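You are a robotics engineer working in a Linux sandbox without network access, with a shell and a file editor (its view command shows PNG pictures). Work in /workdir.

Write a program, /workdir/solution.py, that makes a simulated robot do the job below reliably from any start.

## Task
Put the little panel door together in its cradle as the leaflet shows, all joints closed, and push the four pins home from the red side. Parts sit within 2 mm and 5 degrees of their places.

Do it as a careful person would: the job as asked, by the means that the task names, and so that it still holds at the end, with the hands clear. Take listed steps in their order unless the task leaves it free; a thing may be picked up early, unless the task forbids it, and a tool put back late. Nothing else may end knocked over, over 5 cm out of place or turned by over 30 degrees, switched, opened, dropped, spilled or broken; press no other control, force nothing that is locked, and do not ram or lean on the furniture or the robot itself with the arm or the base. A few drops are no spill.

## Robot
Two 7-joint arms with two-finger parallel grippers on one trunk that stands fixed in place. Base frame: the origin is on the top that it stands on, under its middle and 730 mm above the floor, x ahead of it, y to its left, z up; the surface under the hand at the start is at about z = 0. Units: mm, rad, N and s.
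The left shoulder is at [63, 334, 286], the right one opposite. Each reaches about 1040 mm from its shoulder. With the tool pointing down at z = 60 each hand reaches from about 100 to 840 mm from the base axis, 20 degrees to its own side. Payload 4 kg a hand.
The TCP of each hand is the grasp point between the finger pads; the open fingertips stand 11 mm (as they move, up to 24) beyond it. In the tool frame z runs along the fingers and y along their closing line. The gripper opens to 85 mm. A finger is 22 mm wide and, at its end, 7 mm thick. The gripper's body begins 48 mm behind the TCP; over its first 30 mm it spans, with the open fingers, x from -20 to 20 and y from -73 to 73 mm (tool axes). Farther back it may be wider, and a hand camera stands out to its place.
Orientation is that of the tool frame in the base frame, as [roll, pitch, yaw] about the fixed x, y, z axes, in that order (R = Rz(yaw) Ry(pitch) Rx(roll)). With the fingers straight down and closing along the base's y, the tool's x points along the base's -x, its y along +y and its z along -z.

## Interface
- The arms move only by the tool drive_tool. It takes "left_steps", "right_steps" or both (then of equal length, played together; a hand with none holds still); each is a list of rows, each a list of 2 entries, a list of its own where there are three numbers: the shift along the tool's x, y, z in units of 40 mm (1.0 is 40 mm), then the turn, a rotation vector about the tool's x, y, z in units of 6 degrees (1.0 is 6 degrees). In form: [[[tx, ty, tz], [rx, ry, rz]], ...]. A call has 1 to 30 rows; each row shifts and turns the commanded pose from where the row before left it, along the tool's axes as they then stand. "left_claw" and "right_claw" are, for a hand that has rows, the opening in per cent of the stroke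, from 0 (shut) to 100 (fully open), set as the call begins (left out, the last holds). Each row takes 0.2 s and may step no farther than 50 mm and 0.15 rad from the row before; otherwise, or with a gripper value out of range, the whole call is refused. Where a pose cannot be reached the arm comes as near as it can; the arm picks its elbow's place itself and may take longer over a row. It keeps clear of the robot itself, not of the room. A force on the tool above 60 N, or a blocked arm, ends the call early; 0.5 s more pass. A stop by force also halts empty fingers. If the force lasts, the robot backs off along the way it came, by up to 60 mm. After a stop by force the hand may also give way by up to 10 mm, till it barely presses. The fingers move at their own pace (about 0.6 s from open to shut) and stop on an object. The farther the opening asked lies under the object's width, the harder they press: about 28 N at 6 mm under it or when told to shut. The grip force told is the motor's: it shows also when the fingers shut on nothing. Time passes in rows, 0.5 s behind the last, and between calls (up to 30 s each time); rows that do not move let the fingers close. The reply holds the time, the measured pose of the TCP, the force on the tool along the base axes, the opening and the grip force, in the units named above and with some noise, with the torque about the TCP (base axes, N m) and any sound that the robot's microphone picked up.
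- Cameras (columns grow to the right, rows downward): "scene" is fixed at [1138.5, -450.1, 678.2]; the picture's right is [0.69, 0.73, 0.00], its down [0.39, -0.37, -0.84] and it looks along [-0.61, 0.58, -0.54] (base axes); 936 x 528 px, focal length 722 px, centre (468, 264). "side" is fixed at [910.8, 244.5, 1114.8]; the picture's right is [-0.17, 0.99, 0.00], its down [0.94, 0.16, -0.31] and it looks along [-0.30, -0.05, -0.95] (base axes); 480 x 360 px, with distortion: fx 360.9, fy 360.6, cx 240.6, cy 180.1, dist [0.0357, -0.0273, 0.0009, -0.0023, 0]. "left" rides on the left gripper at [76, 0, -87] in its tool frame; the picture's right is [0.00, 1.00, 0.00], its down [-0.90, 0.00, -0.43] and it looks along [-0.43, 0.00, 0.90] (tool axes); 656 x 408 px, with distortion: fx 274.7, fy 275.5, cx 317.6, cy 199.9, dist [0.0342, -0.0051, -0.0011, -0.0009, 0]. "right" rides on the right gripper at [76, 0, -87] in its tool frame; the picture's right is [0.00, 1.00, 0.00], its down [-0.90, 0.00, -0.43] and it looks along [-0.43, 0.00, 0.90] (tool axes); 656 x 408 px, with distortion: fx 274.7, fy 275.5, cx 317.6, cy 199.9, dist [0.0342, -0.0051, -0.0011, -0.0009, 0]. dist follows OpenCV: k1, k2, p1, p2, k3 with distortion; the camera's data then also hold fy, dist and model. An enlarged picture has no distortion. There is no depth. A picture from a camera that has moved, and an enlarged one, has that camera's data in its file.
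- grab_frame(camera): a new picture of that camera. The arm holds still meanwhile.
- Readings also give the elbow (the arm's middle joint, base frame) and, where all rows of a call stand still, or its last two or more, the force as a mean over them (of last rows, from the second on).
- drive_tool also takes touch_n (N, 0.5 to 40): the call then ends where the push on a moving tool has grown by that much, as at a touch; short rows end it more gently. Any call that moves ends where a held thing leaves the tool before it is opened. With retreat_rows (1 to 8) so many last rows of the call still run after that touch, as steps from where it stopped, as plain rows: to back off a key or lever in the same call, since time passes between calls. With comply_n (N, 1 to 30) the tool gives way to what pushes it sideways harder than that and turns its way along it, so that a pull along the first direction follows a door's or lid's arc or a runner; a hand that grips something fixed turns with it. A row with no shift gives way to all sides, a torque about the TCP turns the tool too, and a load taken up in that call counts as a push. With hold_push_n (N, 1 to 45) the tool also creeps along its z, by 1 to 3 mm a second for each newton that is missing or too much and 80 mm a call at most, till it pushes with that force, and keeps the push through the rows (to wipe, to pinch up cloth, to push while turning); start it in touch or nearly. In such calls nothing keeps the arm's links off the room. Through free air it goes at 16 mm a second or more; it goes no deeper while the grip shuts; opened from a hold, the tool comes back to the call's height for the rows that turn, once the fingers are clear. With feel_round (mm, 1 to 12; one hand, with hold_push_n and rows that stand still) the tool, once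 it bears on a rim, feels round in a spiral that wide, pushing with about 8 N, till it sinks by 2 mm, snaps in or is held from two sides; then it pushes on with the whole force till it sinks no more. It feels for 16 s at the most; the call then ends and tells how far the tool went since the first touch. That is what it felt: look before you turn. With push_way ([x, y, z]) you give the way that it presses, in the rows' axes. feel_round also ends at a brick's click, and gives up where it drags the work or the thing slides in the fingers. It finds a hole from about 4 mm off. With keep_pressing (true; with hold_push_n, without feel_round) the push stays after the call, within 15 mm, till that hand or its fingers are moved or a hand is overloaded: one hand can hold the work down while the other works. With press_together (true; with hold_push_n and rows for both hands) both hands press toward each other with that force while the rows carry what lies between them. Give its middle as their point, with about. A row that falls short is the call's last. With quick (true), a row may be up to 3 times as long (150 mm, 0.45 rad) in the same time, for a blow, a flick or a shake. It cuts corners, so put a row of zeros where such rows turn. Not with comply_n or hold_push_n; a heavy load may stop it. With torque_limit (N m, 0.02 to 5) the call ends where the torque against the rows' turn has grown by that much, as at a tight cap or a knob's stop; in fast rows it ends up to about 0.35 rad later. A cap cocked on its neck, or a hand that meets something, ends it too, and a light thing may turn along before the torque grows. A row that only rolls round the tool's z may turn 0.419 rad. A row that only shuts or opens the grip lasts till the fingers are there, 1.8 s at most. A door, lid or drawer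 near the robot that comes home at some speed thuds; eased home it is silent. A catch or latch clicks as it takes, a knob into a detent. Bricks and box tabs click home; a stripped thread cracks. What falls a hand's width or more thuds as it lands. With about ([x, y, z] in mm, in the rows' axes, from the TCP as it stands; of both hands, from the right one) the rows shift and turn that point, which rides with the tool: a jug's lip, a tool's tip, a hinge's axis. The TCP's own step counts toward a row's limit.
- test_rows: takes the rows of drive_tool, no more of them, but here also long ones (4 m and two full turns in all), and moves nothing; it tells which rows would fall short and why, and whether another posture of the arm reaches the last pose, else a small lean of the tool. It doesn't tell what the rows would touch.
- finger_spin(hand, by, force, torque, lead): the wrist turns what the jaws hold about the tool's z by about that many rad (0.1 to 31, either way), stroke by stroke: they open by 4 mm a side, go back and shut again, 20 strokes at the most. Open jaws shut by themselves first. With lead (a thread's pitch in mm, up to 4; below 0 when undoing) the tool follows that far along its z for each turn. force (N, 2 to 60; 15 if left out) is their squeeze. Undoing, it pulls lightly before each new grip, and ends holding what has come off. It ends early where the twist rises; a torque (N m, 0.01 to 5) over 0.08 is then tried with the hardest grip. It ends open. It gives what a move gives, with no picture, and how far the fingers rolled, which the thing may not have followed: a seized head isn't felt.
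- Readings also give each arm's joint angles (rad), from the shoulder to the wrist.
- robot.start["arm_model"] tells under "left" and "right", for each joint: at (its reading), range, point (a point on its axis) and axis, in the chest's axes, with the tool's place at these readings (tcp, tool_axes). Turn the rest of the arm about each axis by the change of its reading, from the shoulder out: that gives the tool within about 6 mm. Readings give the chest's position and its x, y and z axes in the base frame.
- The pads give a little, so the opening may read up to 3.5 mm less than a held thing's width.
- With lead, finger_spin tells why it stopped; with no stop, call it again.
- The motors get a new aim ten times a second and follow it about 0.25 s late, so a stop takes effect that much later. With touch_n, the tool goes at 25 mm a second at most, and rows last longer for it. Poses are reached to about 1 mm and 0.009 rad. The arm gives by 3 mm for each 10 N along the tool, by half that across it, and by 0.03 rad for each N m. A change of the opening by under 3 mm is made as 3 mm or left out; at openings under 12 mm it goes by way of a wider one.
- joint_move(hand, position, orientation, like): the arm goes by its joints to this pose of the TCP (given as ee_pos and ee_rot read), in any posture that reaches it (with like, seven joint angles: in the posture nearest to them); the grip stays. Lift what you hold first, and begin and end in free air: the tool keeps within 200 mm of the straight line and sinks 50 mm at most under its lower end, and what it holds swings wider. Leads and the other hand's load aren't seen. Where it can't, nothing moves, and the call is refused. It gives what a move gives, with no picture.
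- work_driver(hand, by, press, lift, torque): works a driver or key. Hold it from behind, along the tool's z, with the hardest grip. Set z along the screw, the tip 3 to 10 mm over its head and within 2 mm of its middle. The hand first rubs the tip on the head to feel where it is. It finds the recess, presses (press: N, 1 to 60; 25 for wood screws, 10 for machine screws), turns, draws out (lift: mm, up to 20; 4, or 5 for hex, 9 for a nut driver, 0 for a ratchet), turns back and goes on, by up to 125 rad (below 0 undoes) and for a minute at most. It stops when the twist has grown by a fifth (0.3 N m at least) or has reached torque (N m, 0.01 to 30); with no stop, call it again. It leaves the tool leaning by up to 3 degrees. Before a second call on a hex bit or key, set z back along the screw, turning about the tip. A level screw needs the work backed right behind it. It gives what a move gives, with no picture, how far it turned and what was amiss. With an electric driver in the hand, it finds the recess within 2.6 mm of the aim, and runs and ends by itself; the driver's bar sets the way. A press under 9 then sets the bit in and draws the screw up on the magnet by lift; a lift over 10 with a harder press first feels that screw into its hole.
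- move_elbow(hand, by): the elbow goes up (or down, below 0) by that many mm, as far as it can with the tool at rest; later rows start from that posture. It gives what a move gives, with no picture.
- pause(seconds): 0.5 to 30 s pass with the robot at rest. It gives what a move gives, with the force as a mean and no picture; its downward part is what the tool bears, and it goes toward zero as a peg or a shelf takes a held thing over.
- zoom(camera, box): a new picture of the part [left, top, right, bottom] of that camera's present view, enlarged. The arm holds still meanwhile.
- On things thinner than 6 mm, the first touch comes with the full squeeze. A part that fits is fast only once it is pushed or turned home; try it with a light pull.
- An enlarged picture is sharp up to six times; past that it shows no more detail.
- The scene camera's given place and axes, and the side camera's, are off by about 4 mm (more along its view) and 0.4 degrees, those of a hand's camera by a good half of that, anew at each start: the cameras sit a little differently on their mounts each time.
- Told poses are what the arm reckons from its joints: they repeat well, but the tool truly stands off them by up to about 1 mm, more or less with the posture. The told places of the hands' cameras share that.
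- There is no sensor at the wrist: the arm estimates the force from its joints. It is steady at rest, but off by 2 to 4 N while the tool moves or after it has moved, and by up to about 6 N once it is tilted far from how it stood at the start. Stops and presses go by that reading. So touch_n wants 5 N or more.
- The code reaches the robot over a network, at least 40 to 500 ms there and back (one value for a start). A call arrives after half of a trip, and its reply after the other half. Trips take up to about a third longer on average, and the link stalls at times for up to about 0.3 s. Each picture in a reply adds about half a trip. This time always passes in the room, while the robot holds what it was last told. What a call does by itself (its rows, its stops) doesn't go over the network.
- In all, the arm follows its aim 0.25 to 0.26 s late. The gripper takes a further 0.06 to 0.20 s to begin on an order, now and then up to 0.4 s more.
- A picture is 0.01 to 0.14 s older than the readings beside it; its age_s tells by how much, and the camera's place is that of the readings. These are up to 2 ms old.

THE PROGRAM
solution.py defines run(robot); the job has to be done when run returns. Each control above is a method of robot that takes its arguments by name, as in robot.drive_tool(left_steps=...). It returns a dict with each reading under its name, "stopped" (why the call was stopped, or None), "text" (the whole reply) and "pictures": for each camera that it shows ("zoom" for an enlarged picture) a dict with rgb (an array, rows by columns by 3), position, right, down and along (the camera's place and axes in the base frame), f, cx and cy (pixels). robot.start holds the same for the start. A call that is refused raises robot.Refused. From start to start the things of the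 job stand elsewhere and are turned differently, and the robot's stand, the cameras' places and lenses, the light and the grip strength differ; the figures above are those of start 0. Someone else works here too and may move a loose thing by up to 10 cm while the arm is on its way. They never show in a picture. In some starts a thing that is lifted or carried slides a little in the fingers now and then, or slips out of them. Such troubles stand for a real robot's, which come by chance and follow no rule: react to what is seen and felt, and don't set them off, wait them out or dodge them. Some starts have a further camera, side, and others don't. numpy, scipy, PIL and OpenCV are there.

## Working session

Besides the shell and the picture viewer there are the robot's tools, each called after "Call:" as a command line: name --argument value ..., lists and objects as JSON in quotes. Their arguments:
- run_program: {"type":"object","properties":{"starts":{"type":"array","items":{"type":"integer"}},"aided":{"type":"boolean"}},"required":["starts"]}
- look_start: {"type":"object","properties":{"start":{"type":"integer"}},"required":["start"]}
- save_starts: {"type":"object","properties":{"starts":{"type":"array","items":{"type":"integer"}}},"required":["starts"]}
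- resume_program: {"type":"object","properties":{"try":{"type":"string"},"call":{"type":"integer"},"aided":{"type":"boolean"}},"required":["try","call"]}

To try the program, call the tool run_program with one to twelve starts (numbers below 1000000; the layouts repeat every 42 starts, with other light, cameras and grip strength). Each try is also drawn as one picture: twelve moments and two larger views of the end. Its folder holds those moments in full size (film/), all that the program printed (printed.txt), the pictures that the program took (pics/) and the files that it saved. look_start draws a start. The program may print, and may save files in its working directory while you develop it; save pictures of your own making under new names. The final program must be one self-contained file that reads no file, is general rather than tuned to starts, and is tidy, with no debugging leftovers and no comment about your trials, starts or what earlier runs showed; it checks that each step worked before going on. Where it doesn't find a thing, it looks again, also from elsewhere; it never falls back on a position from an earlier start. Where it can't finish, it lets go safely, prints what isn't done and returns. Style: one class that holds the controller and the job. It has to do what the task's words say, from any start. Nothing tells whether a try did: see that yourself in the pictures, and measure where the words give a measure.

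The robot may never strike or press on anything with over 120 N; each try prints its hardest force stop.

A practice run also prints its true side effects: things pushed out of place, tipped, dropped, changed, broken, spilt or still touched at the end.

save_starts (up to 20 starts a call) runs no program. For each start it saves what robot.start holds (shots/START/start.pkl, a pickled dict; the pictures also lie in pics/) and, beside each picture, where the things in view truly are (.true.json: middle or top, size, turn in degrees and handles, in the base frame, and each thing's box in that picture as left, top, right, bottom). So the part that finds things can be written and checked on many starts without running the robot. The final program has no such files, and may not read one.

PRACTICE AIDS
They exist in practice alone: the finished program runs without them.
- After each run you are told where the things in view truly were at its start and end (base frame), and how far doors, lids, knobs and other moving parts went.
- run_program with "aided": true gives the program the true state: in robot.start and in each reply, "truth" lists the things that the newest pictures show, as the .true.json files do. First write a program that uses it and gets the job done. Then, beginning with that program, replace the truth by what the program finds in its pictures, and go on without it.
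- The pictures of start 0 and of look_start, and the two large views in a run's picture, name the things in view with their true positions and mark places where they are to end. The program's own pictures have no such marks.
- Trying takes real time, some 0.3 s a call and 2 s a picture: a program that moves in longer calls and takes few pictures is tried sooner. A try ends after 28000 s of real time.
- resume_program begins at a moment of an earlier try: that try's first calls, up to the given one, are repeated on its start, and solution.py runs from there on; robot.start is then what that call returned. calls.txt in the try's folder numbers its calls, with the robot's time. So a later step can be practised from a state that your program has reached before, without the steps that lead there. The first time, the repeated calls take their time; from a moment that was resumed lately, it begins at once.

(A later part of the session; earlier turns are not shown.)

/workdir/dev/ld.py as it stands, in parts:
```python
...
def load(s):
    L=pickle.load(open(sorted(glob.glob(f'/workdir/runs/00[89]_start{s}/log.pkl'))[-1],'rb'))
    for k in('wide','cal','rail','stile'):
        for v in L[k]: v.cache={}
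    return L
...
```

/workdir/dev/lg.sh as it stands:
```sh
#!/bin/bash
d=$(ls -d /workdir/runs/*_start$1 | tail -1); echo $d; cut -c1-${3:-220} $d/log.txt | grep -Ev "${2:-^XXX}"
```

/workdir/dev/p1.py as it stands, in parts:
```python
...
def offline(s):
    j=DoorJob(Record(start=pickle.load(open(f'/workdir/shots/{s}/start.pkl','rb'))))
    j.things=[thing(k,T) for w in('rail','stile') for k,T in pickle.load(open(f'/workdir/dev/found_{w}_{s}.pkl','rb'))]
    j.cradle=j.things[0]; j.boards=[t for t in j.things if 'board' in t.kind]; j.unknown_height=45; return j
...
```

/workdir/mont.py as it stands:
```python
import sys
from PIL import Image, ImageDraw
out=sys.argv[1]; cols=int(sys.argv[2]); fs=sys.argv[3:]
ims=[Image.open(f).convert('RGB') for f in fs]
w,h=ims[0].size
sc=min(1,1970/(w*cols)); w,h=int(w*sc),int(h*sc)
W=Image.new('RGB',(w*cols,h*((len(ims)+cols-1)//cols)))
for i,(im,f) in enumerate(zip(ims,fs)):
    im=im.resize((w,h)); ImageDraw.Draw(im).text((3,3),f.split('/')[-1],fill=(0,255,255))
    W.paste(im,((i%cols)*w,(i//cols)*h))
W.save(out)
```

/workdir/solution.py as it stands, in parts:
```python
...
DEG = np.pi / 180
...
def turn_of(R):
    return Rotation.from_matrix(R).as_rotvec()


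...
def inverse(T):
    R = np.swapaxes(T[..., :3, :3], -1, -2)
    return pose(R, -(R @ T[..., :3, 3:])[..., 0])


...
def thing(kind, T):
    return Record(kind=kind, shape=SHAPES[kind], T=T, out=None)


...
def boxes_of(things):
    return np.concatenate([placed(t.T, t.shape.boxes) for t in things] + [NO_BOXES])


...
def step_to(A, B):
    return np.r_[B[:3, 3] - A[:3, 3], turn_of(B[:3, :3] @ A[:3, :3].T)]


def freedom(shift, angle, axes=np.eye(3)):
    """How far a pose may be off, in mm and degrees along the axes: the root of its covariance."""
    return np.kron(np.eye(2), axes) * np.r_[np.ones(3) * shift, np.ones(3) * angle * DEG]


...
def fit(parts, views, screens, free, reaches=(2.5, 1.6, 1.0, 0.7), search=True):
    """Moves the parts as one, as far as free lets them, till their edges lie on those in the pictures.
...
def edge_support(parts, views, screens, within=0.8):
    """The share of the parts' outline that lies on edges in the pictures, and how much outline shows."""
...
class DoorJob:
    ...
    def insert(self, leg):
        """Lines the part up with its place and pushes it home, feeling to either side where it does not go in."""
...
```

```bash
cd /workdir && d=runs/014_start6; awk '$1>=92 && $1<=135' $d/log.txt | cut -c1-200; awk '$1>=194 && $1<=200' $d/log.txt | cut -c1-200; python3 mont.py /tmp/m.jpg 3 $d/o_100_own.jpg $d/o_107_own.jpg $d/o_107_far.jpg $d/s_107*.jpg  $d/o_120_own.jpg $d/o_120_far.jpg; ls $d/o_09* $d/o_10*
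```

```text
92 closed [0.5 -0.2 -0.7][0.2 0.1 -0.0] 17.90 [0.3 1.5 -0.7]
93 TRUTH-OFF oak stile [564.0 -3.0 80.0] 174.00 0 52.88
94 TRUTH-OFF oak stile [599.0 197.0 111.0] -177.00 1 205.22
95   door [-0.4 0.0 -0.1][0.0 0.0 -0.0] (0.91 137.79)
96   scene [8.9 -0.6 -10.3][1.0 0.3 -0.1] 0.72 404.93
96   part [-0.2 0.1 2.4][-0.1 0.0 -0.0] ((0.88 181.39) (0.74 152.54))
96   room -0.84
97 TRUTH-OFF oak stile [600.0 197.0 81.0] -177.00 1 32.34
97     advance True 0.84 [-0.4 -0.8 -2.2] 17.90
98   door [0.0 0.2 -0.1][-0.0 -0.0 0.0] (0.84 161.52)
99   scene [-0.1 -0.2 -0.0][0.0 0.0 0.0] 0.75 339.13
99   part [0.3 -0.1 -0.5][-0.1 -0.1 0.0] ((0.88 184.19) (0.79 149.64))
103 TRUTH-OFF oak stile [599.0 197.0 69.0] -178.00 1 14.21
103     advance True 0.72 [-0.3 -1.8 -0.7] 17.90
104 TRUTH-OFF oak stile [600.0 197.0 60.0] -178.00 1 10.42
104     advance True 0.47 [-2.2 -1.2 -1.3] 17.90
105     advance False 10.30 [0.0 -0.8 -1.2] 17.90
106   door [0.4 0.1 0.1][-0.0 -0.0 -0.1] (0.82 165.68)
107   scene [-0.3 -0.2 0.0][0.0 0.0 0.1] 0.78 334.96
107   part [0.3 0.3 -1.3][-0.3 0.1 -0.1] ((0.91 185.76) (0.76 130.68))
107   misfit -7.00 2.55
107 RETRY bottom stile
109 TRUTH-OFF oak stile [600.0 197.0 89.0] -177.00 1 31.22
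110 TRUTH-OFF oak stile [598.0 197.0 83.0] -177.00 1 7.48
110     advance True 0.90 [-2.4 -1.0 -2.1] 17.90
111   door [-0.3 -0.4 0.1][-0.0 0.0 0.1] (0.84 162.98)
112   scene [0.2 0.4 -0.1][0.0 0.0 -0.0] 0.74 340.02
112   part [-0.5 -0.3 1.5][-0.1 0.2 0.1] ((0.87 183.09) (0.79 146.39))
116 TRUTH-OFF oak stile [599.0 197.0 68.0] -177.00 1 15.84
116     advance True 0.30 [-0.1 -0.1 -5.5] 17.90
117 TRUTH-OFF oak stile [600.0 197.0 61.0] -177.00 1 8.87
117     advance True 0.88 [0.6 -1.0 -3.3] 17.90
118     advance False 10.10 [1.0 0.1 -3.9] 17.90
119   door [0.0 0.1 0.2][-0.0 0.1 -0.0] (0.86 150.67)
120   scene [0.0 -0.0 -0.2][0.0 -0.0 0.0] 0.78 332.14
120   part [0.4 -0.2 -1.1][-0.1 -0.0 -0.0] ((0.92 184.32) (0.75 129.56))
120   misfit -7.00 2.59
120 RETRY bottom stile
123 TRUTH-OFF oak stile [599.0 197.0 83.0] -178.00 1 7.52
123     advance True 0.56 [-0.2 -0.5 -4.4] 17.90
124   door [0.4 0.2 -0.1][-0.0 -0.0 0.0] (0.84 165.83)
125   scene [-0.5 -0.2 -0.2][0.0 -0.0 -0.0] 0.75 332.72
125   part [0.7 0.5 1.4][-0.1 -0.1 -0.0] ((0.87 186.04) (0.79 136.60))
129     advance True 1.20 [0.3 -3.3 -0.9] 17.90
130 TRUTH-OFF oak stile [600.0 197.0 63.0] -177.00 2 7.94
130     advance True 3.07 [1.1 -3.1 4.3] 17.90
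132 TRUTH-OFF oak stile [600.0 197.0 57.0] -178.00 1 8.23
132     advance False 10.23 [-0.9 -4.4 0.5] 17.90
133   door [-0.0 -0.1 0.0][-0.0 -0.0 -0.0] (0.87 150.70)
134   scene [0.1 0.1 0.1][0.0 0.0 -0.0] 0.77 332.70
134   part [-0.5 -0.3 -1.3][-0.1 -0.0 -0.1] ((0.91 185.76) (0.74 119.49))
134   misfit -7.00 2.80
134 RETRY bottom stile
194 closed [-0.3 0.5 -0.4][0.2 -0.4 -0.1] 17.90 [-0.9 1.9 -1.5]
195 TRUTH-OFF oak stile [564.0 13.0 83.0] 174.00 1 56.22
196 TRUTH-OFF oak stile [565.0 13.0 153.0] 174.00 1 70.22
197 TRUTH-OFF oak stile [601.0 198.0 111.0] 3.00 0 192.66
198   door [-0.0 -0.4 -0.4][0.0 -0.0 0.1] (0.87 142.30)
199   scene [-0.4 0.5 -0.1][-0.0 0.0 -0.1] 0.75 369.78
199   part [2.1 0.2 4.6][-0.3 -0.6 -0.0] ((0.84 177.98) (0.70 152.97))
199   room -3.00
199 FAILED stile
199 CHECKPOINT bottom stile 346.40
199 PLAN bottom stile ((left None [0.0 0.0 0.0] 18 [-0.0 -0.0 -1.0] [0.0 -0.0 -1.0]) (left bottom stile [2.4 0.0 2.8] 18 [-0.0 -0.0 -1.0] [-0.0 -0.0 -1.0])) 0.80 346.40
200 TRUTH-OFF oak stile [566.0 12.0 148.0] 174.00 1 147.56
runs/014_start6/o_096_far.jpg
runs/014_start6/o_096_own.jpg
runs/014_start6/o_099_far.jpg
runs/014_start6/o_099_own.jpg
runs/014_start6/o_1005_far.jpg
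runs/014_start6/o_1005_own.jpg
runs/014_start6/o_1008_far.jpg
runs/014_start6/o_1008_own.jpg
runs/014_start6/o_1014_far.jpg
runs/014_start6/o_1014_own.jpg
runs/014_start6/o_1018_far.jpg
runs/014_start6/o_1018_own.jpg
runs/014_start6/o_1023_far.jpg
runs/014_start6/o_1023_own.jpg
runs/014_start6/o_1029_far.jpg
runs/014_start6/o_1029_own.jpg
runs/014_start6/o_1033_far.jpg
runs/014_start6/o_1033_own.jpg
runs/014_start6/o_1037_far.jpg
runs/014_start6/o_1037_own.jpg
runs/014_start6/o_1040_hover.jpg
runs/014_start6/o_1052_far.jpg
runs/014_start6/o_1052_own.jpg
runs/014_start6/o_1055_far.jpg
runs/014_start6/o_1055_own.jpg
runs/014_start6/o_1061_far.jpg
runs/014_start6/o_1061_own.jpg
runs/014_start6/o_1066_far.jpg
runs/014_start6/o_1066_own.jpg
runs/014_start6/o_1070_far.jpg
runs/014_start6/o_1070_own.jpg
runs/014_start6/o_1076_hover.jpg
runs/014_start6/o_107_far.jpg
runs/014_start6/o_107_own.jpg
runs/014_start6/o_1095_hover.jpgTraceback (most recent call last):
  File "/workdir/mont.py", line 4, in <module>
    ims=[Image.open(f).convert('RGB') for f in fs]
         ~~~~~~~~~~^^^
    fp = builtins.open(filename, "rb")
FileNotFoundError: [Errno 2] No such file or directory: 'runs/014_start6/o_100_own.jpg'
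```

View /tmp/m.jpg

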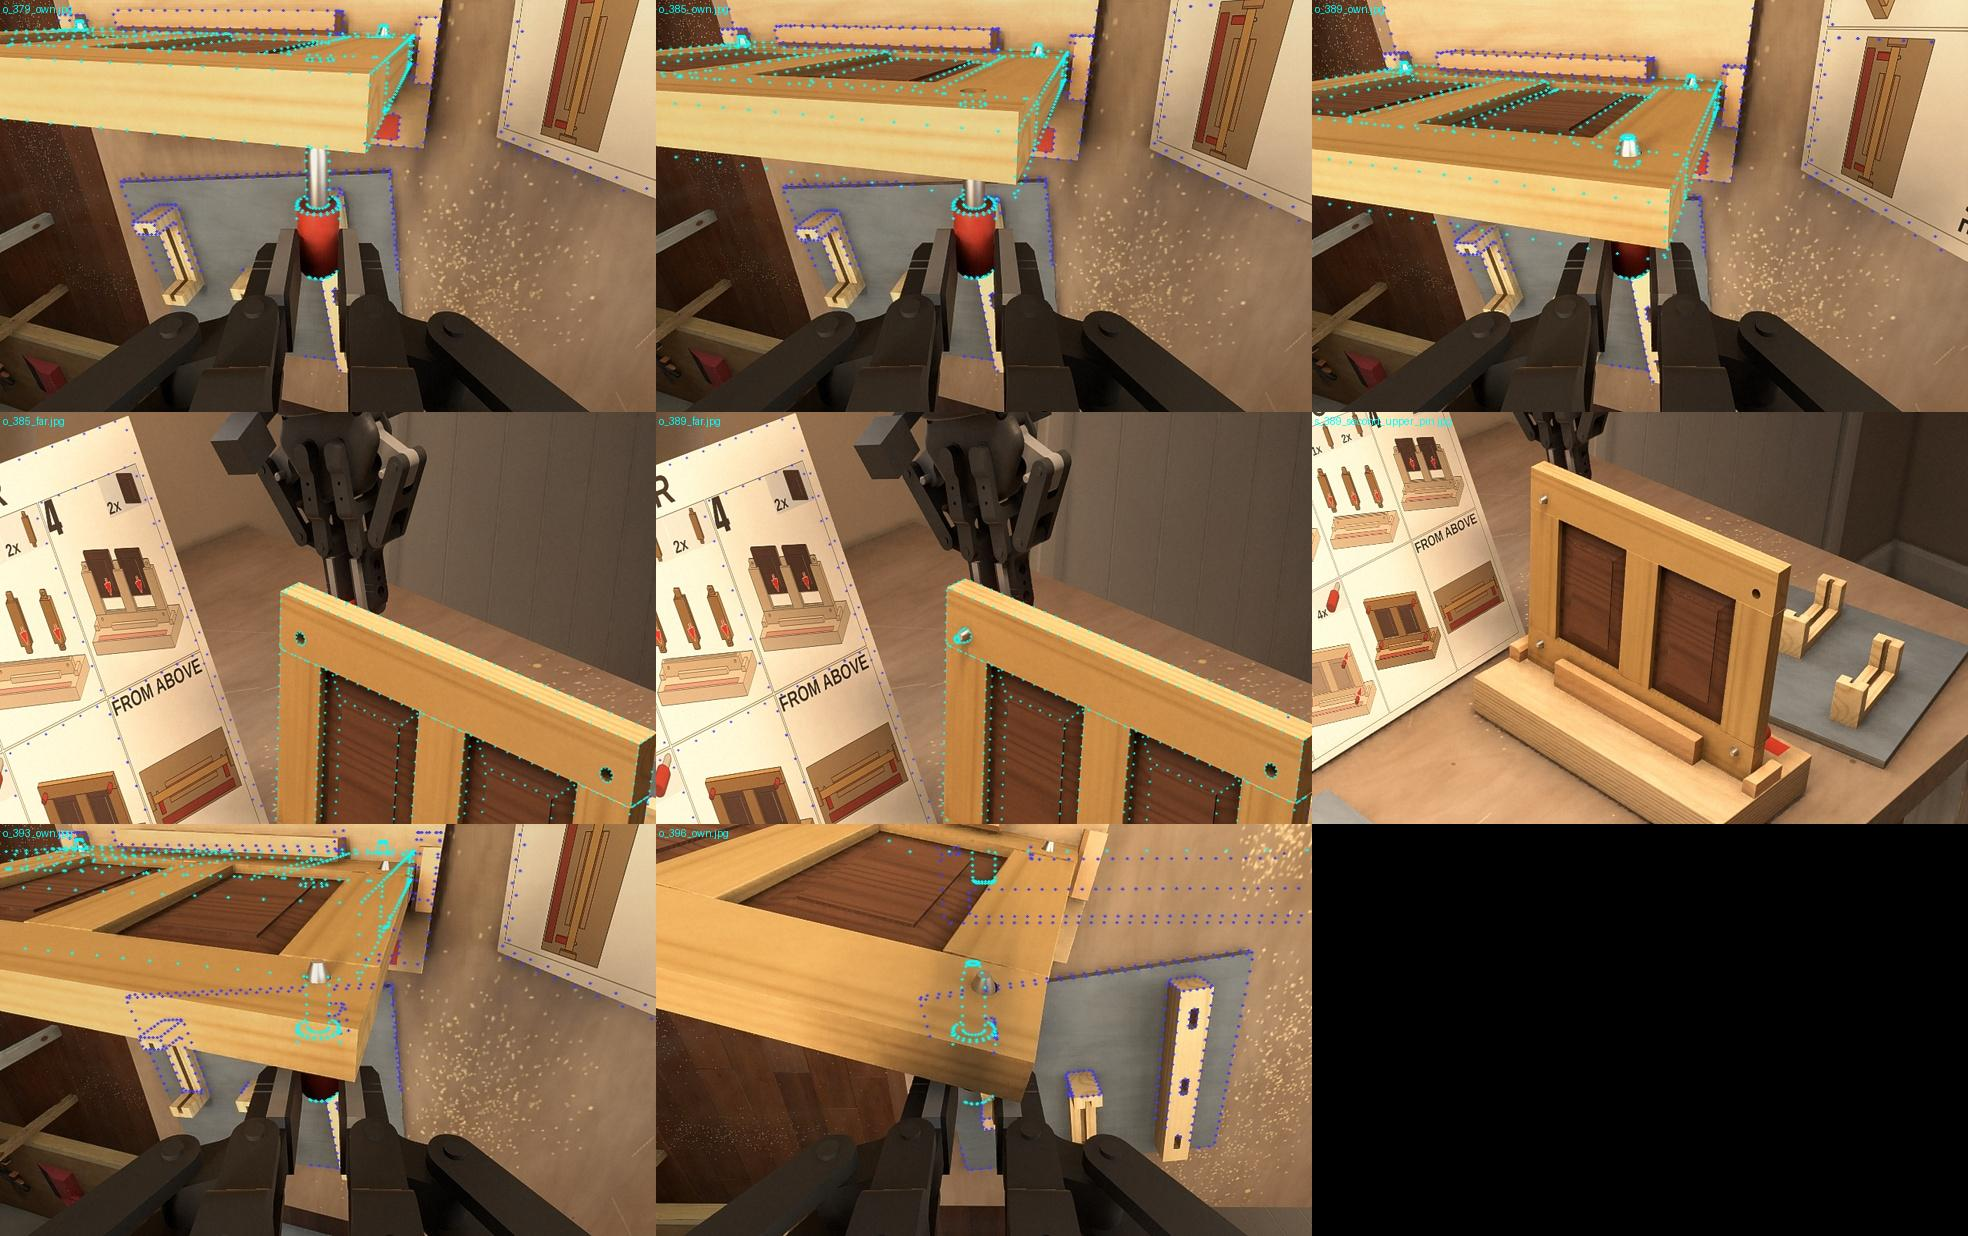

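```bash
cd /workdir && d=runs/014_start6; python3 mont.py /tmp/m.jpg 3 $d/o_096_own.jpg $d/o_107_own.jpg $d/o_107_far.jpg $d/s_107*.jpg  $d/o_134_own.jpg $d/o_134_far.jpg; python3 - <<'E'
import json,glob
for s in (0,1,3,6,9,14,22):
    for t in json.load(open(glob.glob(f'/workdir/shots/{s}/pics/*scene*.true.json')[0])) if glob.glob(f'/workdir/shots/{s}/pics/*scene*.true.json') else []:
        if isinstance(t,dict) and ('cradle' in t['name'] or 'stile' in t['name']): print(s,{k:v for k,v in t.items() if k!='box'})
E
```

```text
(no output)
```

View /tmp/m.jpg

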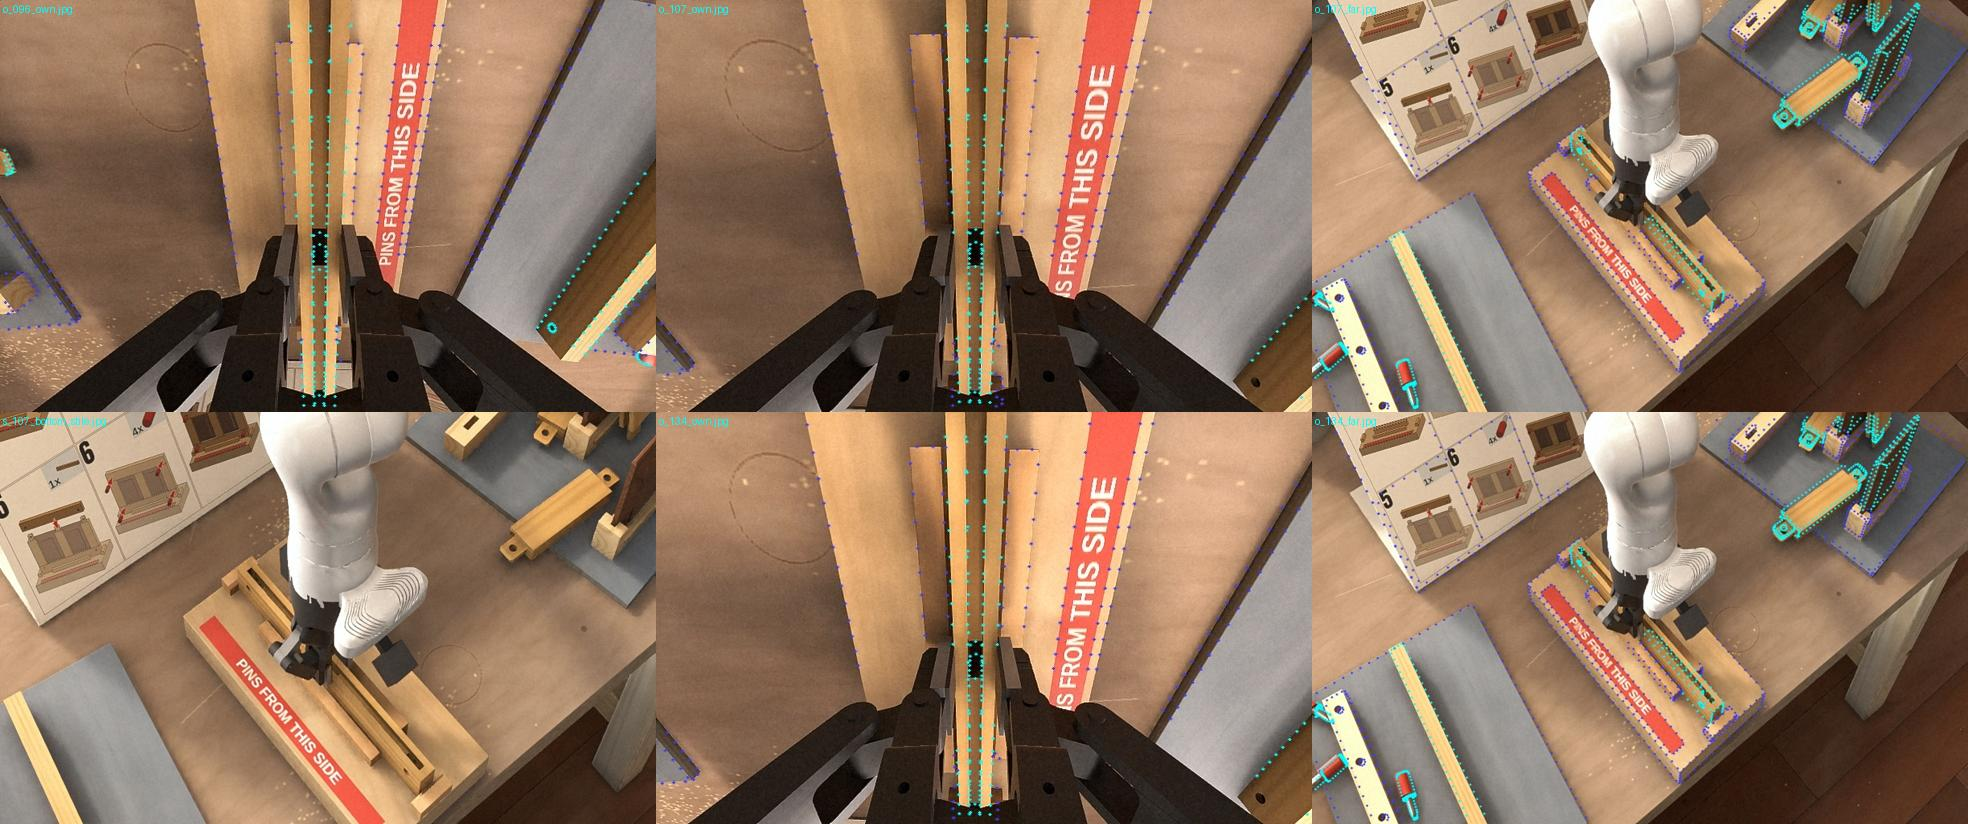

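```bash
cd /workdir && grep -h RESULT runs/014_start*/log.txt | awk '{print $1,$3,$4,$5,$6,$7}' | cut -c1-50 | awk '{printf "%s | ", $0} END {print ""}' | sed 's/st\[[^|]*|/|/g' | cut -c1-3500; cat > dev/ld.py <<'E'
import sys, pickle
sys.path.insert(0, '/workdir')
from solution import *
import solution
def load(p): return pickle.load(open(p, 'rb'))
E
python3 - <<'E'
import sys; sys.path.insert(0,'/workdir/dev')
from ld import *
for n in ('107','134'):
    views,kind,T,others,tool,free=load(f'/workdir/runs/014_start6/sight_{n}.pkl')
    others=[thing(k,t) for k,t in others]; cr=[o for o in others if o.kind=='cradle'][0]
    print('cradle',cr.T[:3,3], turn_of(cr.T[:3,:3])/DEG,'tool',tool[:3,3])
    for vs,name in (([views[0]],'own'),([views[1]],'far'),(views,'both')):
        p=thing(kind,T); C=fit([p],vs,boxes_of(others),freedom(3,1.5))
        L=inverse(cr.T)@p.T
        print(name,L[:3,3],turn_of(L[:3,:3])/DEG,np.sqrt(np.diag(C))[:3],edge_support([p],vs,boxes_of(others)))
    for v in views:
        c=thing('cradle',cr.T); C=fit([c],[v],boxes_of([thing(kind,T)]),freedom(3,1)); print(' cradle free',step_to(cr.T,c.T)[:3],step_to(cr.T,c.T)[3:]/DEG, v.T[:3,3],v.T[:3,2])
E
grep -m3 "cradle" runs/014_start6/log.txt | head; grep -i "cradle" runs/014_start6/printed.txt | head -3
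```

```text
108 bottom stile 0.89 0.26 | 138 second end rail 0.87 0.11 | 171 centre rail 0.88 0.14 | 204 first end rail 0.86 0.37 | 235 first panel 0.71 0.37 | 265 second panel 0.68 0.43 | 297 top stile 0.81 0.13 | 327 first lower pin 0.88 0.21 | 358 second lower pin 0.87 0.75 | 113 bottom stile 0.87 0.14 | 148 second end rail 0.79 0.11 | 183 centre rail 0.83 0.11 | 234 first end rail 0.83 0.12 | 266 first panel 0.71 0.61 | 297 second panel 0.69 0.55 | 330 top stile 0.72 0.21 | 365 first lower pin 0.85 0.40 | 398 second lower pin 0.86 0.47 | 433 first upper pin 0.87 0.55 | 464 second upper pin 0.87 0.38 | 470 first lower pin 0.85 0.39 | 473 second lower pin 0.88 0.39 | 476 first upper pin 0.87 0.36 | 479 second upper pin 0.89 0.62 | 137 bottom stile 0.88 0.36 | 168 centre rail 0.84 0.17 | 219 first end rail 0.80 0.06 | 343 second end rail 0.81 0.07 | 368 first panel 0.69 0.47 | 398 second panel 0.68 0.78 | 445 top stile 0.86 0.51 | 481 first lower pin 0.84 0.45 | 515 second lower pin 0.83 0.43 | 572 first upper pin 0.00 0.00 | 575 first upper pin 0.45 1.09 | 872 second upper pin 0.63 10.04 | 875 second upper pin 0.78 10.43 | 907 second upper pin 0.34 0.00 | 910 second upper pin 0.31 0.00 | 1099 second upper pin 0.54 8.38 | 1102 second upper pin 0.44 0.00 | 100 bottom stile 0.84 0.21 | 133 centre rail 0.83 0.22 | 104 bottom stile 0.83 0.47 | 199 first end rail 0.75 0.18 | 280 second end rail 0.82 0.33 | 652 bottom stile 0.88 0.67 | 793 first end rail 0.71 0.73 | 824 centre rail 0.76 0.06 | 926 second end rail 0.75 0.27 | 959 first panel 0.72 0.94 | 990 second panel 0.70 0.97 | 1037 top stile 0.70 1.58 | 1070 first lower pin 0.85 0.39 | 1125 second lower pin 0.83 0.79 | 1195 first upper pin 0.84 5.11 | 1198 first upper pin 0.82 4.94 | 1243 first upper pin 0.80 0.54 | 124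 bottom stile 0.87 0.42 | 155 centre rail 0.82 0.34 | 187 first end rail 0.83 0.20 | 220 second end rail 0.86 0.16 | 251 first panel 0.74 0.27 | 282 second panel 0.76 0.69 | 314 top stile 0.83 0.27 | 350 first lower pin 0.85 0.41 | 383 second lower pin 0.79 0.67 | 414 first upper pin 0.84 4.67 | 417 first upper pin 0.83 4.71 | 447 second upper pin 0.87 0.36 | 478 first upper pin 0.83 0.56 | 484 first lower pin 0.85 0.80 | 487 second lower pin 0.88 0.65 | 490 first upper pin 0.88 0.49 | 493 second upper pin 0.89 0.49 | 
cradle [600.74 197.53  -2.09] [-0.1  0.   2.5] tool [601.3 197.1  88.5]
own [-1.43  0.03 62.74] [ 0.31 -1.12  0.01] [0.73 0.14 0.73] (0.893485830239795, 181.61647069330894)
far [ 0.88 -0.62 61.09] [-0.86 -0.49 -0.03] [1.02 0.81 2.47] (0.7642740797248063, 130.56464404332917)
both [ 0.44 -0.14 60.06] [-0.54 -0.13  0.07] [0.27 0.12 0.29] (0.8432137835235022, 316.48225551656606)
 cradle free [-0.13 -0.02  0.12] [-0.07  0.12 -0.02] [675.74 201.1  174.37] [-0.43 -0.01 -0.9 ]
 cradle free [-0.1   0.1  -0.12] [0.08 0.05 0.02] [ 995.88 -117.2  1034.38] [-0.44  0.32 -0.84]
cradle [600.81 197.36  -1.89] [-0.14  0.07  2.56] tool [601.7 197.   88.2]
own [ 1.31  0.22 60.82] [0.69 0.63 0.01] [0.59 0.14 0.62] (0.9086156296273165, 188.0794756735507)
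far [ 1.14 -0.59 61.26] [-0.68 -0.43 -0.04] [1.02 0.81 2.49] (0.7559070743878623, 119.507458566476)
both [ 0.72 -0.02 60.03] [-0.17 -0.27 -0.01] [0.28 0.11 0.33] (0.8415972469318296, 305.47741880882006)
 cradle free [ 0.02 -0.    0.  ] [-0.01 -0.01 -0.  ] [676.14 199.33 174.28] [-0.43  0.   -0.9 ]
 cradle free [0.01 0.01 0.05] [ 0.04  0.   -0.  ] [ 996.42 -115.44 1035.25] [-0.44  0.32 -0.84]
9 cradle left 0.81 12.17
1347 TRUTH-OFF door cradle [604.0 183.0 32.0] -5.00 0 8.94
1350 TRUTH-OFF door cradle [604.0 182.0 32.0] -5.00 0 9.91
```

```bash
cd /workdir && dev/lg.sh 22 'TRUTH-OFF|advance|CHECKPOINT|  door|  scene|  part|  room|identify' 200 | cut -c1-200 | head -70
```

```text
/workdir/runs/014_start22
9 cradle left 0.73 14.74
9 leaflet left 0.55 6.58
9 rail board left 0.73 10.80
14 stile board right 0.84 9.61
20 calibrated right (0.81 0.48) [-0.9 2.7 2.0]
32 found stile [285.6 -129.6 28.1] 0.77 1073.18 0.42
32 found stile [236.4 -179.5 28.4] 0.81 576.95 0.46
32 found pin [155.6 -280.4 16.1] 0.75 108.20 0.67
32 found pin [270.7 -277.6 16.4] 0.72 101.77 0.71
32 found pin [40.6 -232.4 6.3] 0.72 67.53 0.67
32 found pin [322.8 -31.6 6.8] 0.77 66.74 0.62
40 calibrated left (0.82 0.52) [0.9 0.1 2.8]
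52 panel 0.68 552.97 0.65
52 panel 0.64 579.28 0.92
52 found panel [676.5 242.3 80.5] 0.68 552.97 0.65
52 found panel [677.8 117.7 80.9] 0.64 579.28 0.92
52 found end rail [764.1 170.4 20.3] 0.74 423.18 0.84
63 found centre rail [708.1 217.2 43.9] 0.64 435.64 0.88
69 found end rail [643.9 169.6 28.6] 0.73 312.93 0.60
75 PLAN bottom stile ((left bottom stile [1.8 0.0 2.8] 18 [0.0 -0.0 -1.0] [0.0 -0.0 -1.0])) 0.80 193.10
78 hover stile [0.4 0.6 0.9][0.1 -0.0 -0.1] 0.90 219.46 0.67
85 closed [0.5 -0.1 0.7][-0.2 0.0 0.0] 18.00 [0.0 0.3 1.8]
100   misfit -7.00 1.09
104 RESULT bottom stile 0.83 0.47 st[1,-1,57]/0
104 PLAN centre rail ((left first end rail [2.0 5.1 0.7] 36 [0.0 -0.3 -1.0] [-0.6 -0.8 -0.3])) 0.80 234.60
108 hover end rail [0.2 1.5 0.3][-0.3 -0.1 -0.1] 0.92 105.19 0.91
115 closed [-0.3 -0.3 -0.1][-0.2 0.0 -0.1] 36.00 [-0.9 0.4 0.0]
118 REFUSED joint_move it found no way there; nothing moved
118 refused left [0.1 1.2 -0.0 0.2 -0.2 1.7 1.2] [-0.5 1.0 -1.0 1.4 -0.5 1.6 -1.2] [758.9 164.6 231.3] [419.7 102.4 356.3]
119 REFUSED joint_move it found no way there; nothing moved
119 refused left [0.1 1.2 -0.0 0.2 -0.2 1.7 1.2] [-0.2 1.1 -0.5 0.8 -0.4 1.7 0.0] [758.9 164.6 231.3] [621.0 139.6 235.6]
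127 REFUSED joint_move it found no way there; nothing moved
127 refused left [-0.5 0.8 -1.0 1.2 -0.6 1.8 -1.3] [0.3 0.7 -0.3 0.6 -0.0 1.7 0.1] [420.0 101.9 448.1] [597.6 29.4 397.7]
135 door found [[  0.78   0.63  -0.   494.65]
 [ -0.63   0.78   0.     8.46]
 [  0.    -0.     1.     0.41]
 [  0.     0.     0.     1.  ]] 11.88 0.54
135 FAILED end rail
135 PLAN centre rail ((left first end rail [0.0 0.0 4.6] 36 [0.3 0.1 -0.9] [-0.6 -0.7 -0.3])) 0.80 297.30
148 door found [[  0.78   0.63  -0.   494.68]
 [ -0.63   0.78   0.     8.38]
 [  0.    -0.     1.     0.42]
 [  0.     0.     0.     1.  ]] 11.76 0.53
148 FAILED end rail
148 PLAN centre rail ((left first end rail [0.0 0.0 8.6] 36 [0.3 0.1 -0.9] [-0.6 -0.7 -0.3])) 0.80 326.80
161 door found [[  0.78   0.63  -0.   494.58]
 [ -0.63   0.78   0.     8.48]
 [  0.    -0.     1.     0.41]
 [  0.     0.     0.     1.  ]] 11.85 0.54
161 FAILED end rail
161 PLAN centre rail ((left None [0.0 0.0 0.3] 36 [0.3 0.1 -0.9] [0.2 -0.2 -1.0]) (left first end rail [0.9 1.6 0.1] 36 [0.4 -0.4 -0.9] [-0.5 -0.7 -0.5])) 0.80 356.30
171 hover end rail [-0.4 -1.2 1.4][-0.2 -0.1 0.3] 0.86 135.56 0.93
178 closed [0.2 -0.5 0.0][0.0 -0.0 0.3] 36.00 [0.2 1.0 0.9]
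184   identity end rail 0.00 0.37
195   misfit -7.00 1.58
199 RESULT first end rail 0.75 0.18 st[1,-1,57]/0 ra[-116,-1,134]/0
199 PLAN centre rail ((left None [0.8 0.2 0.2] 18 [0.3 -0.0 -1.0] [-0.3 0.1 -1.0])) -1.50 429.70
203 hover end rail [0.2 0.3 1.0][-0.0 -0.2 -0.0] 0.86 74.83 0.87
210 closed [-0.5 0.7 0.4][0.3 0.1 -0.1] 18.00 [-1.5 0.6 -1.1]
219 PLAN centre rail ((right second end rail [1.3 1.8 1.6] 18 [-0.9 0.2 -0.3] [-0.2 0.2 -1.0])) 0.80 485.50
226 hover end rail [-0.3 0.1 -0.7][0.2 0.3 0.2] 0.88 92.03 0.46
233 closed [-0.3 1.0 0.7][0.1 -0.1 -0.1] 18.00 [-1.8 3.5 -4.4]
238   identity end rail 0.00 0.85
249   misfit -7.00 3.40
249 RETRY second end rail
262   misfit -7.00 2.44
262 RETRY second end rail
276   misfit -7.00 1.00
280 RESULT second end rail 0.82 0.33 st[0,0,57]/0 ra[-117,-1,134]/0 ra[116,-1,134]/0
```

```bash
cd /workdir && dev/lg.sh 22 'advance|CHECKPOINT|  scene|identify' 200 | awk '$1>=100 && $1<=136' | cut -c1-200 | head -40;  dev/lg.sh 22 'advance|CHECKPOINT|  door|  scene|  part|  room|identify|^ *\[' 200 | awk '$1>=280' | cut -c1-200 | head -40; d=runs/014_start22; ls $d | grep -E "^o_1[0-3]|board"; python3 mont.py /tmp/m.jpg 3 $d/o_108_hover.jpg $d/o_12*own.jpg $d/o_14*own.jpg $d/o_203_hover.jpg $d/s_*end.jpg $d/o_226_hover.jpg
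```

```text
100   part [0.2 0.4 -1.0][0.1 -0.1 -0.0] ((0.89 184.78) (0.76 155.88))
100   misfit -7.00 1.09
103   door [0.2 -0.4 0.2][0.0 -0.0 -0.0] (0.84 482.53)
104   part [0.2 -0.0 0.2][0.1 -0.1 0.0] ((0.90 211.07) (0.77 201.87))
104 RESULT bottom stile 0.83 0.47 st[1,-1,57]/0
104 PLAN centre rail ((left first end rail [2.0 5.1 0.7] 36 [0.0 -0.3 -1.0] [-0.6 -0.8 -0.3])) 0.80 234.60
108 hover end rail [0.2 1.5 0.3][-0.3 -0.1 -0.1] 0.92 105.19 0.91
115 closed [-0.3 -0.3 -0.1][-0.2 0.0 -0.1] 36.00 [-0.9 0.4 0.0]
116 TRUTH-OFF oak end rail [786.0 148.0 57.0] -172.00 90 48.61
116 TRUTH-OFF oak centre rail [713.0 225.0 36.0] -49.00 76 12.17
117 TRUTH-OFF oak end rail [760.0 158.0 204.0] -171.00 89 146.79
118 REFUSED joint_move it found no way there; nothing moved
118 refused left [0.1 1.2 -0.0 0.2 -0.2 1.7 1.2] [-0.5 1.0 -1.0 1.4 -0.5 1.6 -1.2] [758.9 164.6 231.3] [419.7 102.4 356.3]
119 REFUSED joint_move it found no way there; nothing moved
119 refused left [0.1 1.2 -0.0 0.2 -0.2 1.7 1.2] [-0.2 1.1 -0.5 0.8 -0.4 1.7 0.0] [758.9 164.6 231.3] [621.0 139.6 235.6]
120 TRUTH-OFF oak end rail [693.0 150.0 189.0] -137.00 89 69.89
121 TRUTH-OFF oak end rail [611.0 121.0 217.0] -89.00 66 91.95
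122 TRUTH-OFF oak end rail [402.0 82.0 349.0] -39.00 1 250.30
123 TRUTH-OFF oak end rail [402.0 82.0 189.0] -39.00 1 161.80
124   door [0.0 0.0 0.0][0.0 0.0 0.0] (0.00 0.00)
125 TRUTH-OFF oak end rail [402.0 82.0 280.0] -39.00 0 89.38
126 TRUTH-OFF oak end rail [403.0 82.0 441.0] -39.00 1 159.61
127 REFUSED joint_move it found no way there; nothing moved
127 refused left [-0.5 0.8 -1.0 1.2 -0.6 1.8 -1.3] [0.3 0.7 -0.3 0.6 -0.0 1.7 0.1] [420.0 101.9 448.1] [597.6 29.4 397.7]
128 TRUTH-OFF oak end rail [496.0 45.0 348.0] -73.00 49 136.87
129 TRUTH-OFF oak end rail [598.0 22.0 370.0] -127.00 85 105.49
131 TRUTH-OFF oak end rail [386.0 97.0 370.0] -71.00 90 223.96
133 TRUTH-OFF oak end rail [395.0 -62.0 376.0] -131.00 83 159.71
135 door found [[  0.78   0.63  -0.   494.65]
135 FAILED end rail
135 PLAN centre rail ((left first end rail [0.0 0.0 4.6] 36 [0.3 0.1 -0.9] [-0.6 -0.7 -0.3])) 0.80 297.30
136 TRUTH-OFF oak end rail [384.0 27.0 187.0] -90.00 46 211.70
280 RESULT second end rail 0.82 0.33 st[0,0,57]/0 ra[-117,-1,134]/0 ra[116,-1,134]/0
280 PLAN centre rail ((left None [0.0 0.0 0.0] 18 [-0.0 -0.0 -1.0] [0.0 -0.0 -1.0])) -1.50 587.60
285 hover stile [-0.3 0.9 0.8][0.0 0.0 -0.2] 0.89 73.45 0.79
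292 closed [-0.2 0.1 -0.8][-0.0 -0.4 0.2] 18.00 [-0.1 -1.0 0.7]
293 TRUTH-OFF oak stile [237.0 -179.0 79.0] 135.00 180 49.84
294 TRUTH-OFF oak stile [283.0 -162.0 81.0] 135.00 180 49.58
296 TRUTH-OFF oak stile [283.0 -162.0 65.0] 136.00 179 19.95
297 TRUTH-OFF oak stile [283.0 -162.0 30.0] 136.00 180 38.47
300 PLAN centre rail ((left None [0.0 0.0 0.0] 18 [0.0 -0.0 -1.0] [0.0 -0.0 -1.0])) -1.50 627.80
303 hover stile [-0.4 0.0 0.7][-0.0 -0.0 0.1] 0.88 73.55 0.79
310 closed [-0.5 0.6 -0.7][0.2 -0.0 0.2] 18.00 [0.0 0.5 0.9]
311 TRUTH-OFF oak stile [283.0 -163.0 80.0] 136.00 180 51.37
314 TRUTH-OFF oak stile [282.0 -162.0 65.0] 136.00 180 20.05
318 PLAN centre rail ((left None [0.0 0.0 0.0] 18 [0.0 -0.0 -1.0] [0.0 -0.0 -1.0])) -1.50 657.40
321 hover stile [-0.2 -0.2 0.7][-0.0 -0.0 -0.3] 0.88 73.52 0.79
328 closed [0.3 -0.3 -0.3][0.0 -0.2 -0.3] 18.00 [0.2 0.4 0.8]
329 TRUTH-OFF oak stile [283.0 -163.0 79.0] 135.00 180 50.40
332 TRUTH-OFF oak stile [283.0 -163.0 65.0] 136.00 180 19.96
334 TRUTH-OFF oak stile [284.0 -163.0 27.0] 135.00 180 7.09
336 PLAN centre rail ((left None [0.0 0.0 0.0] 18 [0.0 -0.0 -1.0] [0.0 -0.0 -1.0])) -1.50 686.40
339 hover stile [0.1 -0.3 0.7][-0.1 -0.1 -0.2] 0.88 73.62 0.78
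346 closed [-0.4 -0.0 0.2][0.2 0.2 -0.2] 18.00 [-0.9 0.6 -0.8]
347 TRUTH-OFF oak stile [284.0 -163.0 79.0] 135.00 180 50.44
351 TRUTH-OFF oak stile [282.0 -162.0 31.0] 136.00 180 36.66
352 TRUTH-OFF oak stile [282.0 -163.0 27.0] 136.00 180 7.17
354 PLAN centre rail ((left None [0.0 0.0 0.0] 18 [0.0 -0.0 -1.0] [0.0 -0.0 -1.0])) -1.50 716.60
357 hover stile [-0.8 0.4 0.8][0.0 0.0 -0.2] 0.88 73.50 0.78
364 closed [-0.9 1.3 0.6][0.2 0.1 0.2] 18.00 [0.3 0.0 1.4]
368 TRUTH-OFF oak stile [284.0 -163.0 64.0] 136.00 180 19.69
369 TRUTH-OFF oak stile [284.0 -162.0 31.0] 136.00 180 36.38
372 PLAN centre rail ((left None [0.0 0.0 0.0] 18 [0.0 -0.0 -1.0] [0.0 -0.0 -1.0])) -1.50 745.40
375 hover stile [0.0 0.1 0.7][-0.0 -0.0 0.0] 0.88 73.55 0.78
380 closed [0.4 0.4 -0.4][0.0 -0.0 -0.1] 18.00 [0.2 0.8 1.4]
381 TRUTH-OFF oak stile [284.0 -162.0 80.0] 136.00 180 51.40
384 TRUTH-OFF oak stile [282.0 -163.0 65.0] 136.00 180 19.85
386 TRUTH-OFF oak stile [283.0 -163.0 27.0] 136.00 180 7.34
388 PLAN centre rail ((left None [0.0 0.0 0.0] 18 [0.0 -0.0 -1.0] [0.0 -0.0 -1.0])) -1.50 772.60
391 hover stile [-0.4 0.2 0.8][0.0 -0.0 0.3] 0.88 73.54 0.78
398 closed [-0.1 -0.6 0.3][-0.0 -0.2 0.0] 18.00 [0.6 0.3 -0.1]
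403 TRUTH-OFF oak stile [284.0 -163.0 31.0] 136.00 180 37.36
board_032.pkl
board_052.pkl
o_100_far.jpg
o_100_own.jpg
o_104_far.jpg
o_104_own.jpg
o_108_hover.jpg
o_124_own.jpg
o_139_own.jpgTraceback (most recent call last):
  File "/workdir/mont.py", line 4, in <module>
    ims=[Image.open(f).convert('RGB') for f in fs]
         ~~~~~~~~~~^^^
    fp = builtins.open(filename, "rb")
FileNotFoundError: [Errno 2] No such file or directory: 'runs/014_start22/o_14*own.jpg'
```

View /tmp/m.jpg

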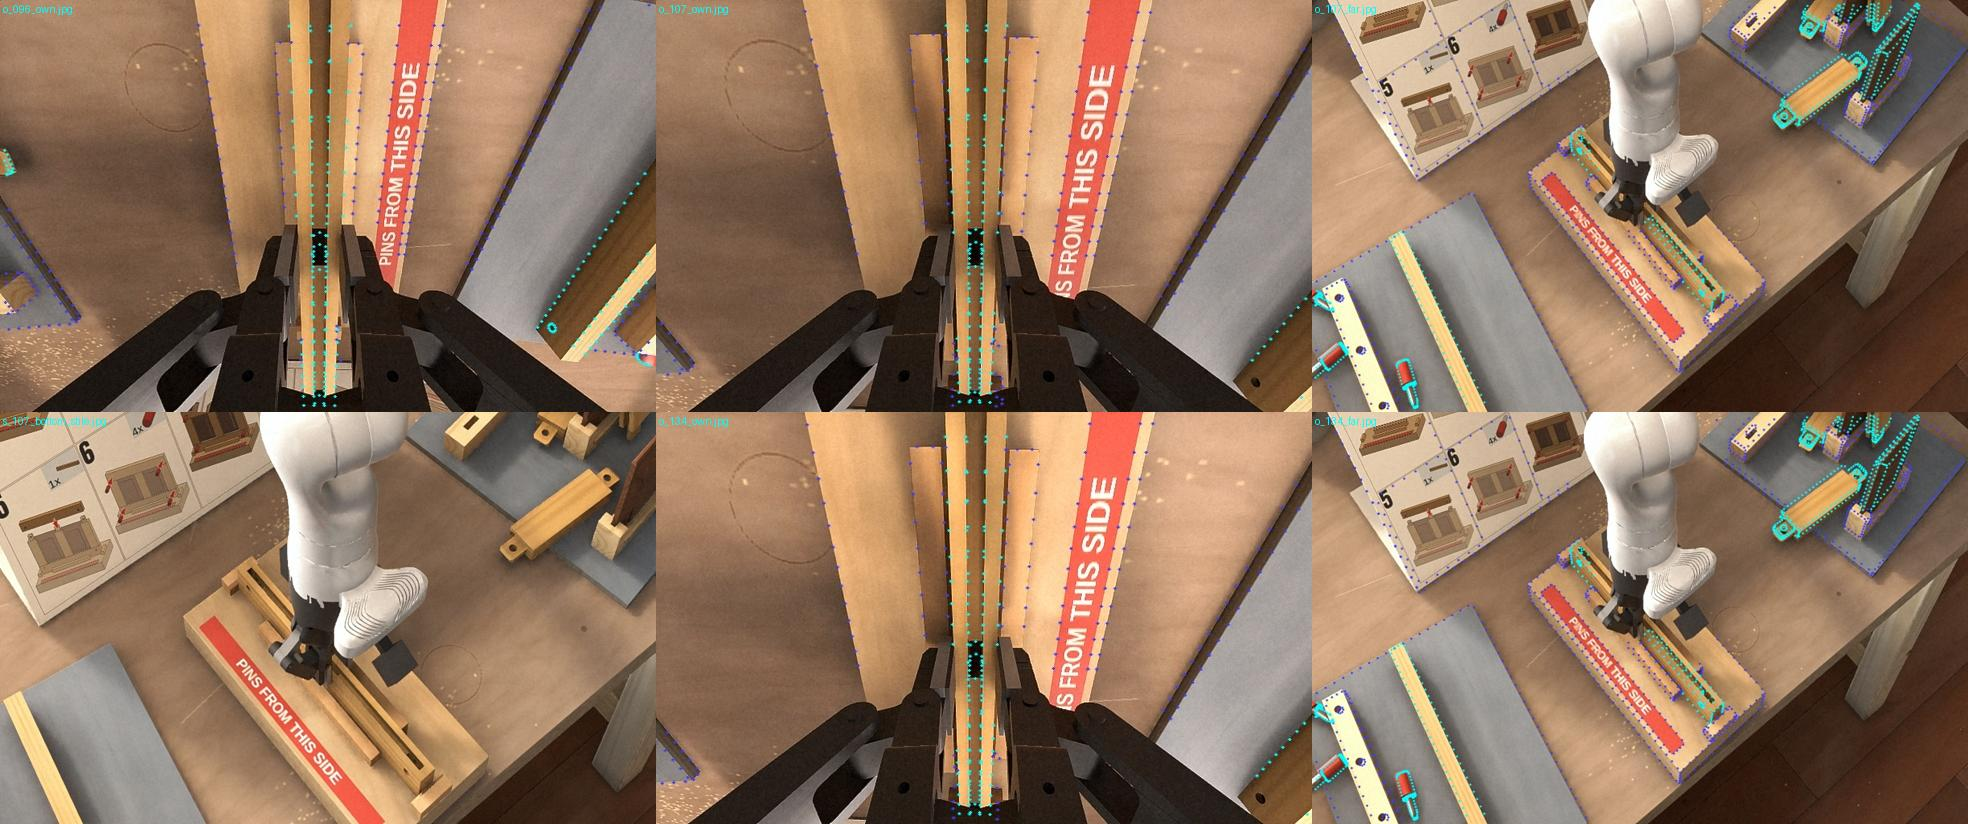

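```bash
cd /workdir && cat mont.py && sed -i 's/^ims=/import os; fs=[f for f in fs if os.path.exists(f)]\nims=/' mont.py && d=runs/014_start22; e=runs/014_start7; ls $d/pics | sed -n 1,3p; ls $d/film $e/film | head -30; python3 mont.py /tmp/m.jpg 3 $d/o_108_hover.jpg $d/o_124_own.jpg $d/o_203_hover.jpg $d/pics/*_zoom.png 2>/dev/null >/dev/null; python3 - <<'E'
import sys; sys.path.insert(0,'/workdir/dev')
from ld import *
from PIL import Image
for s,b,ks in ((22,'board_052',(0,2,4)),(7,'board_032',(0,2,4))):
    import glob
    f=sorted(glob.glob(f'/workdir/runs/014_start{s}/board_*.pkl'))[s==22]
    views,_=load(f)
    for k in ks: Image.fromarray(views[k].rgb).save(f'/tmp/b{s}_{k}.jpg')
E
python3 mont.py /tmp/m.jpg 3 /tmp/b22_?.jpg $d/o_108_hover.jpg $d/o_124_own.jpg $d/o_203_hover.jpg /tmp/b7_?.jpg
```

```text
import sys
from PIL import Image, ImageDraw
out=sys.argv[1]; cols=int(sys.argv[2]); fs=sys.argv[3:]
ims=[Image.open(f).convert('RGB') for f in fs]
w,h=ims[0].size
sc=min(1,1970/(w*cols)); w,h=int(w*sc),int(h*sc)
W=Image.new('RGB',(w*cols,h*((len(ims)+cols-1)//cols)))
for i,(im,f) in enumerate(zip(ims,fs)):
    im=im.resize((w,h)); ImageDraw.Draw(im).text((3,3),f.split('/')[-1],fill=(0,255,255))
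    W.paste(im,((i%cols)*w,(i//cols)*h))
W.save(out)
000_left.json
000_left.png
000_right.json
runs/014_start22/film:
00_0s.png
01_32s.png
02_82s.png
03_110s.png
04_180s.png
05_226s.png
06_327s.png
07_408s.png
08_563s.png
09_695s.png
10_900s.png
11_962s.png

runs/014_start7/film:
00_0s.png
01_26s.png
02_54s.png
03_99s.png
04_127s.png
05_181s.png
06_232s.png
07_295s.png
08_368s.png
09_486s.png
10_613s.png
11_757s.png
```

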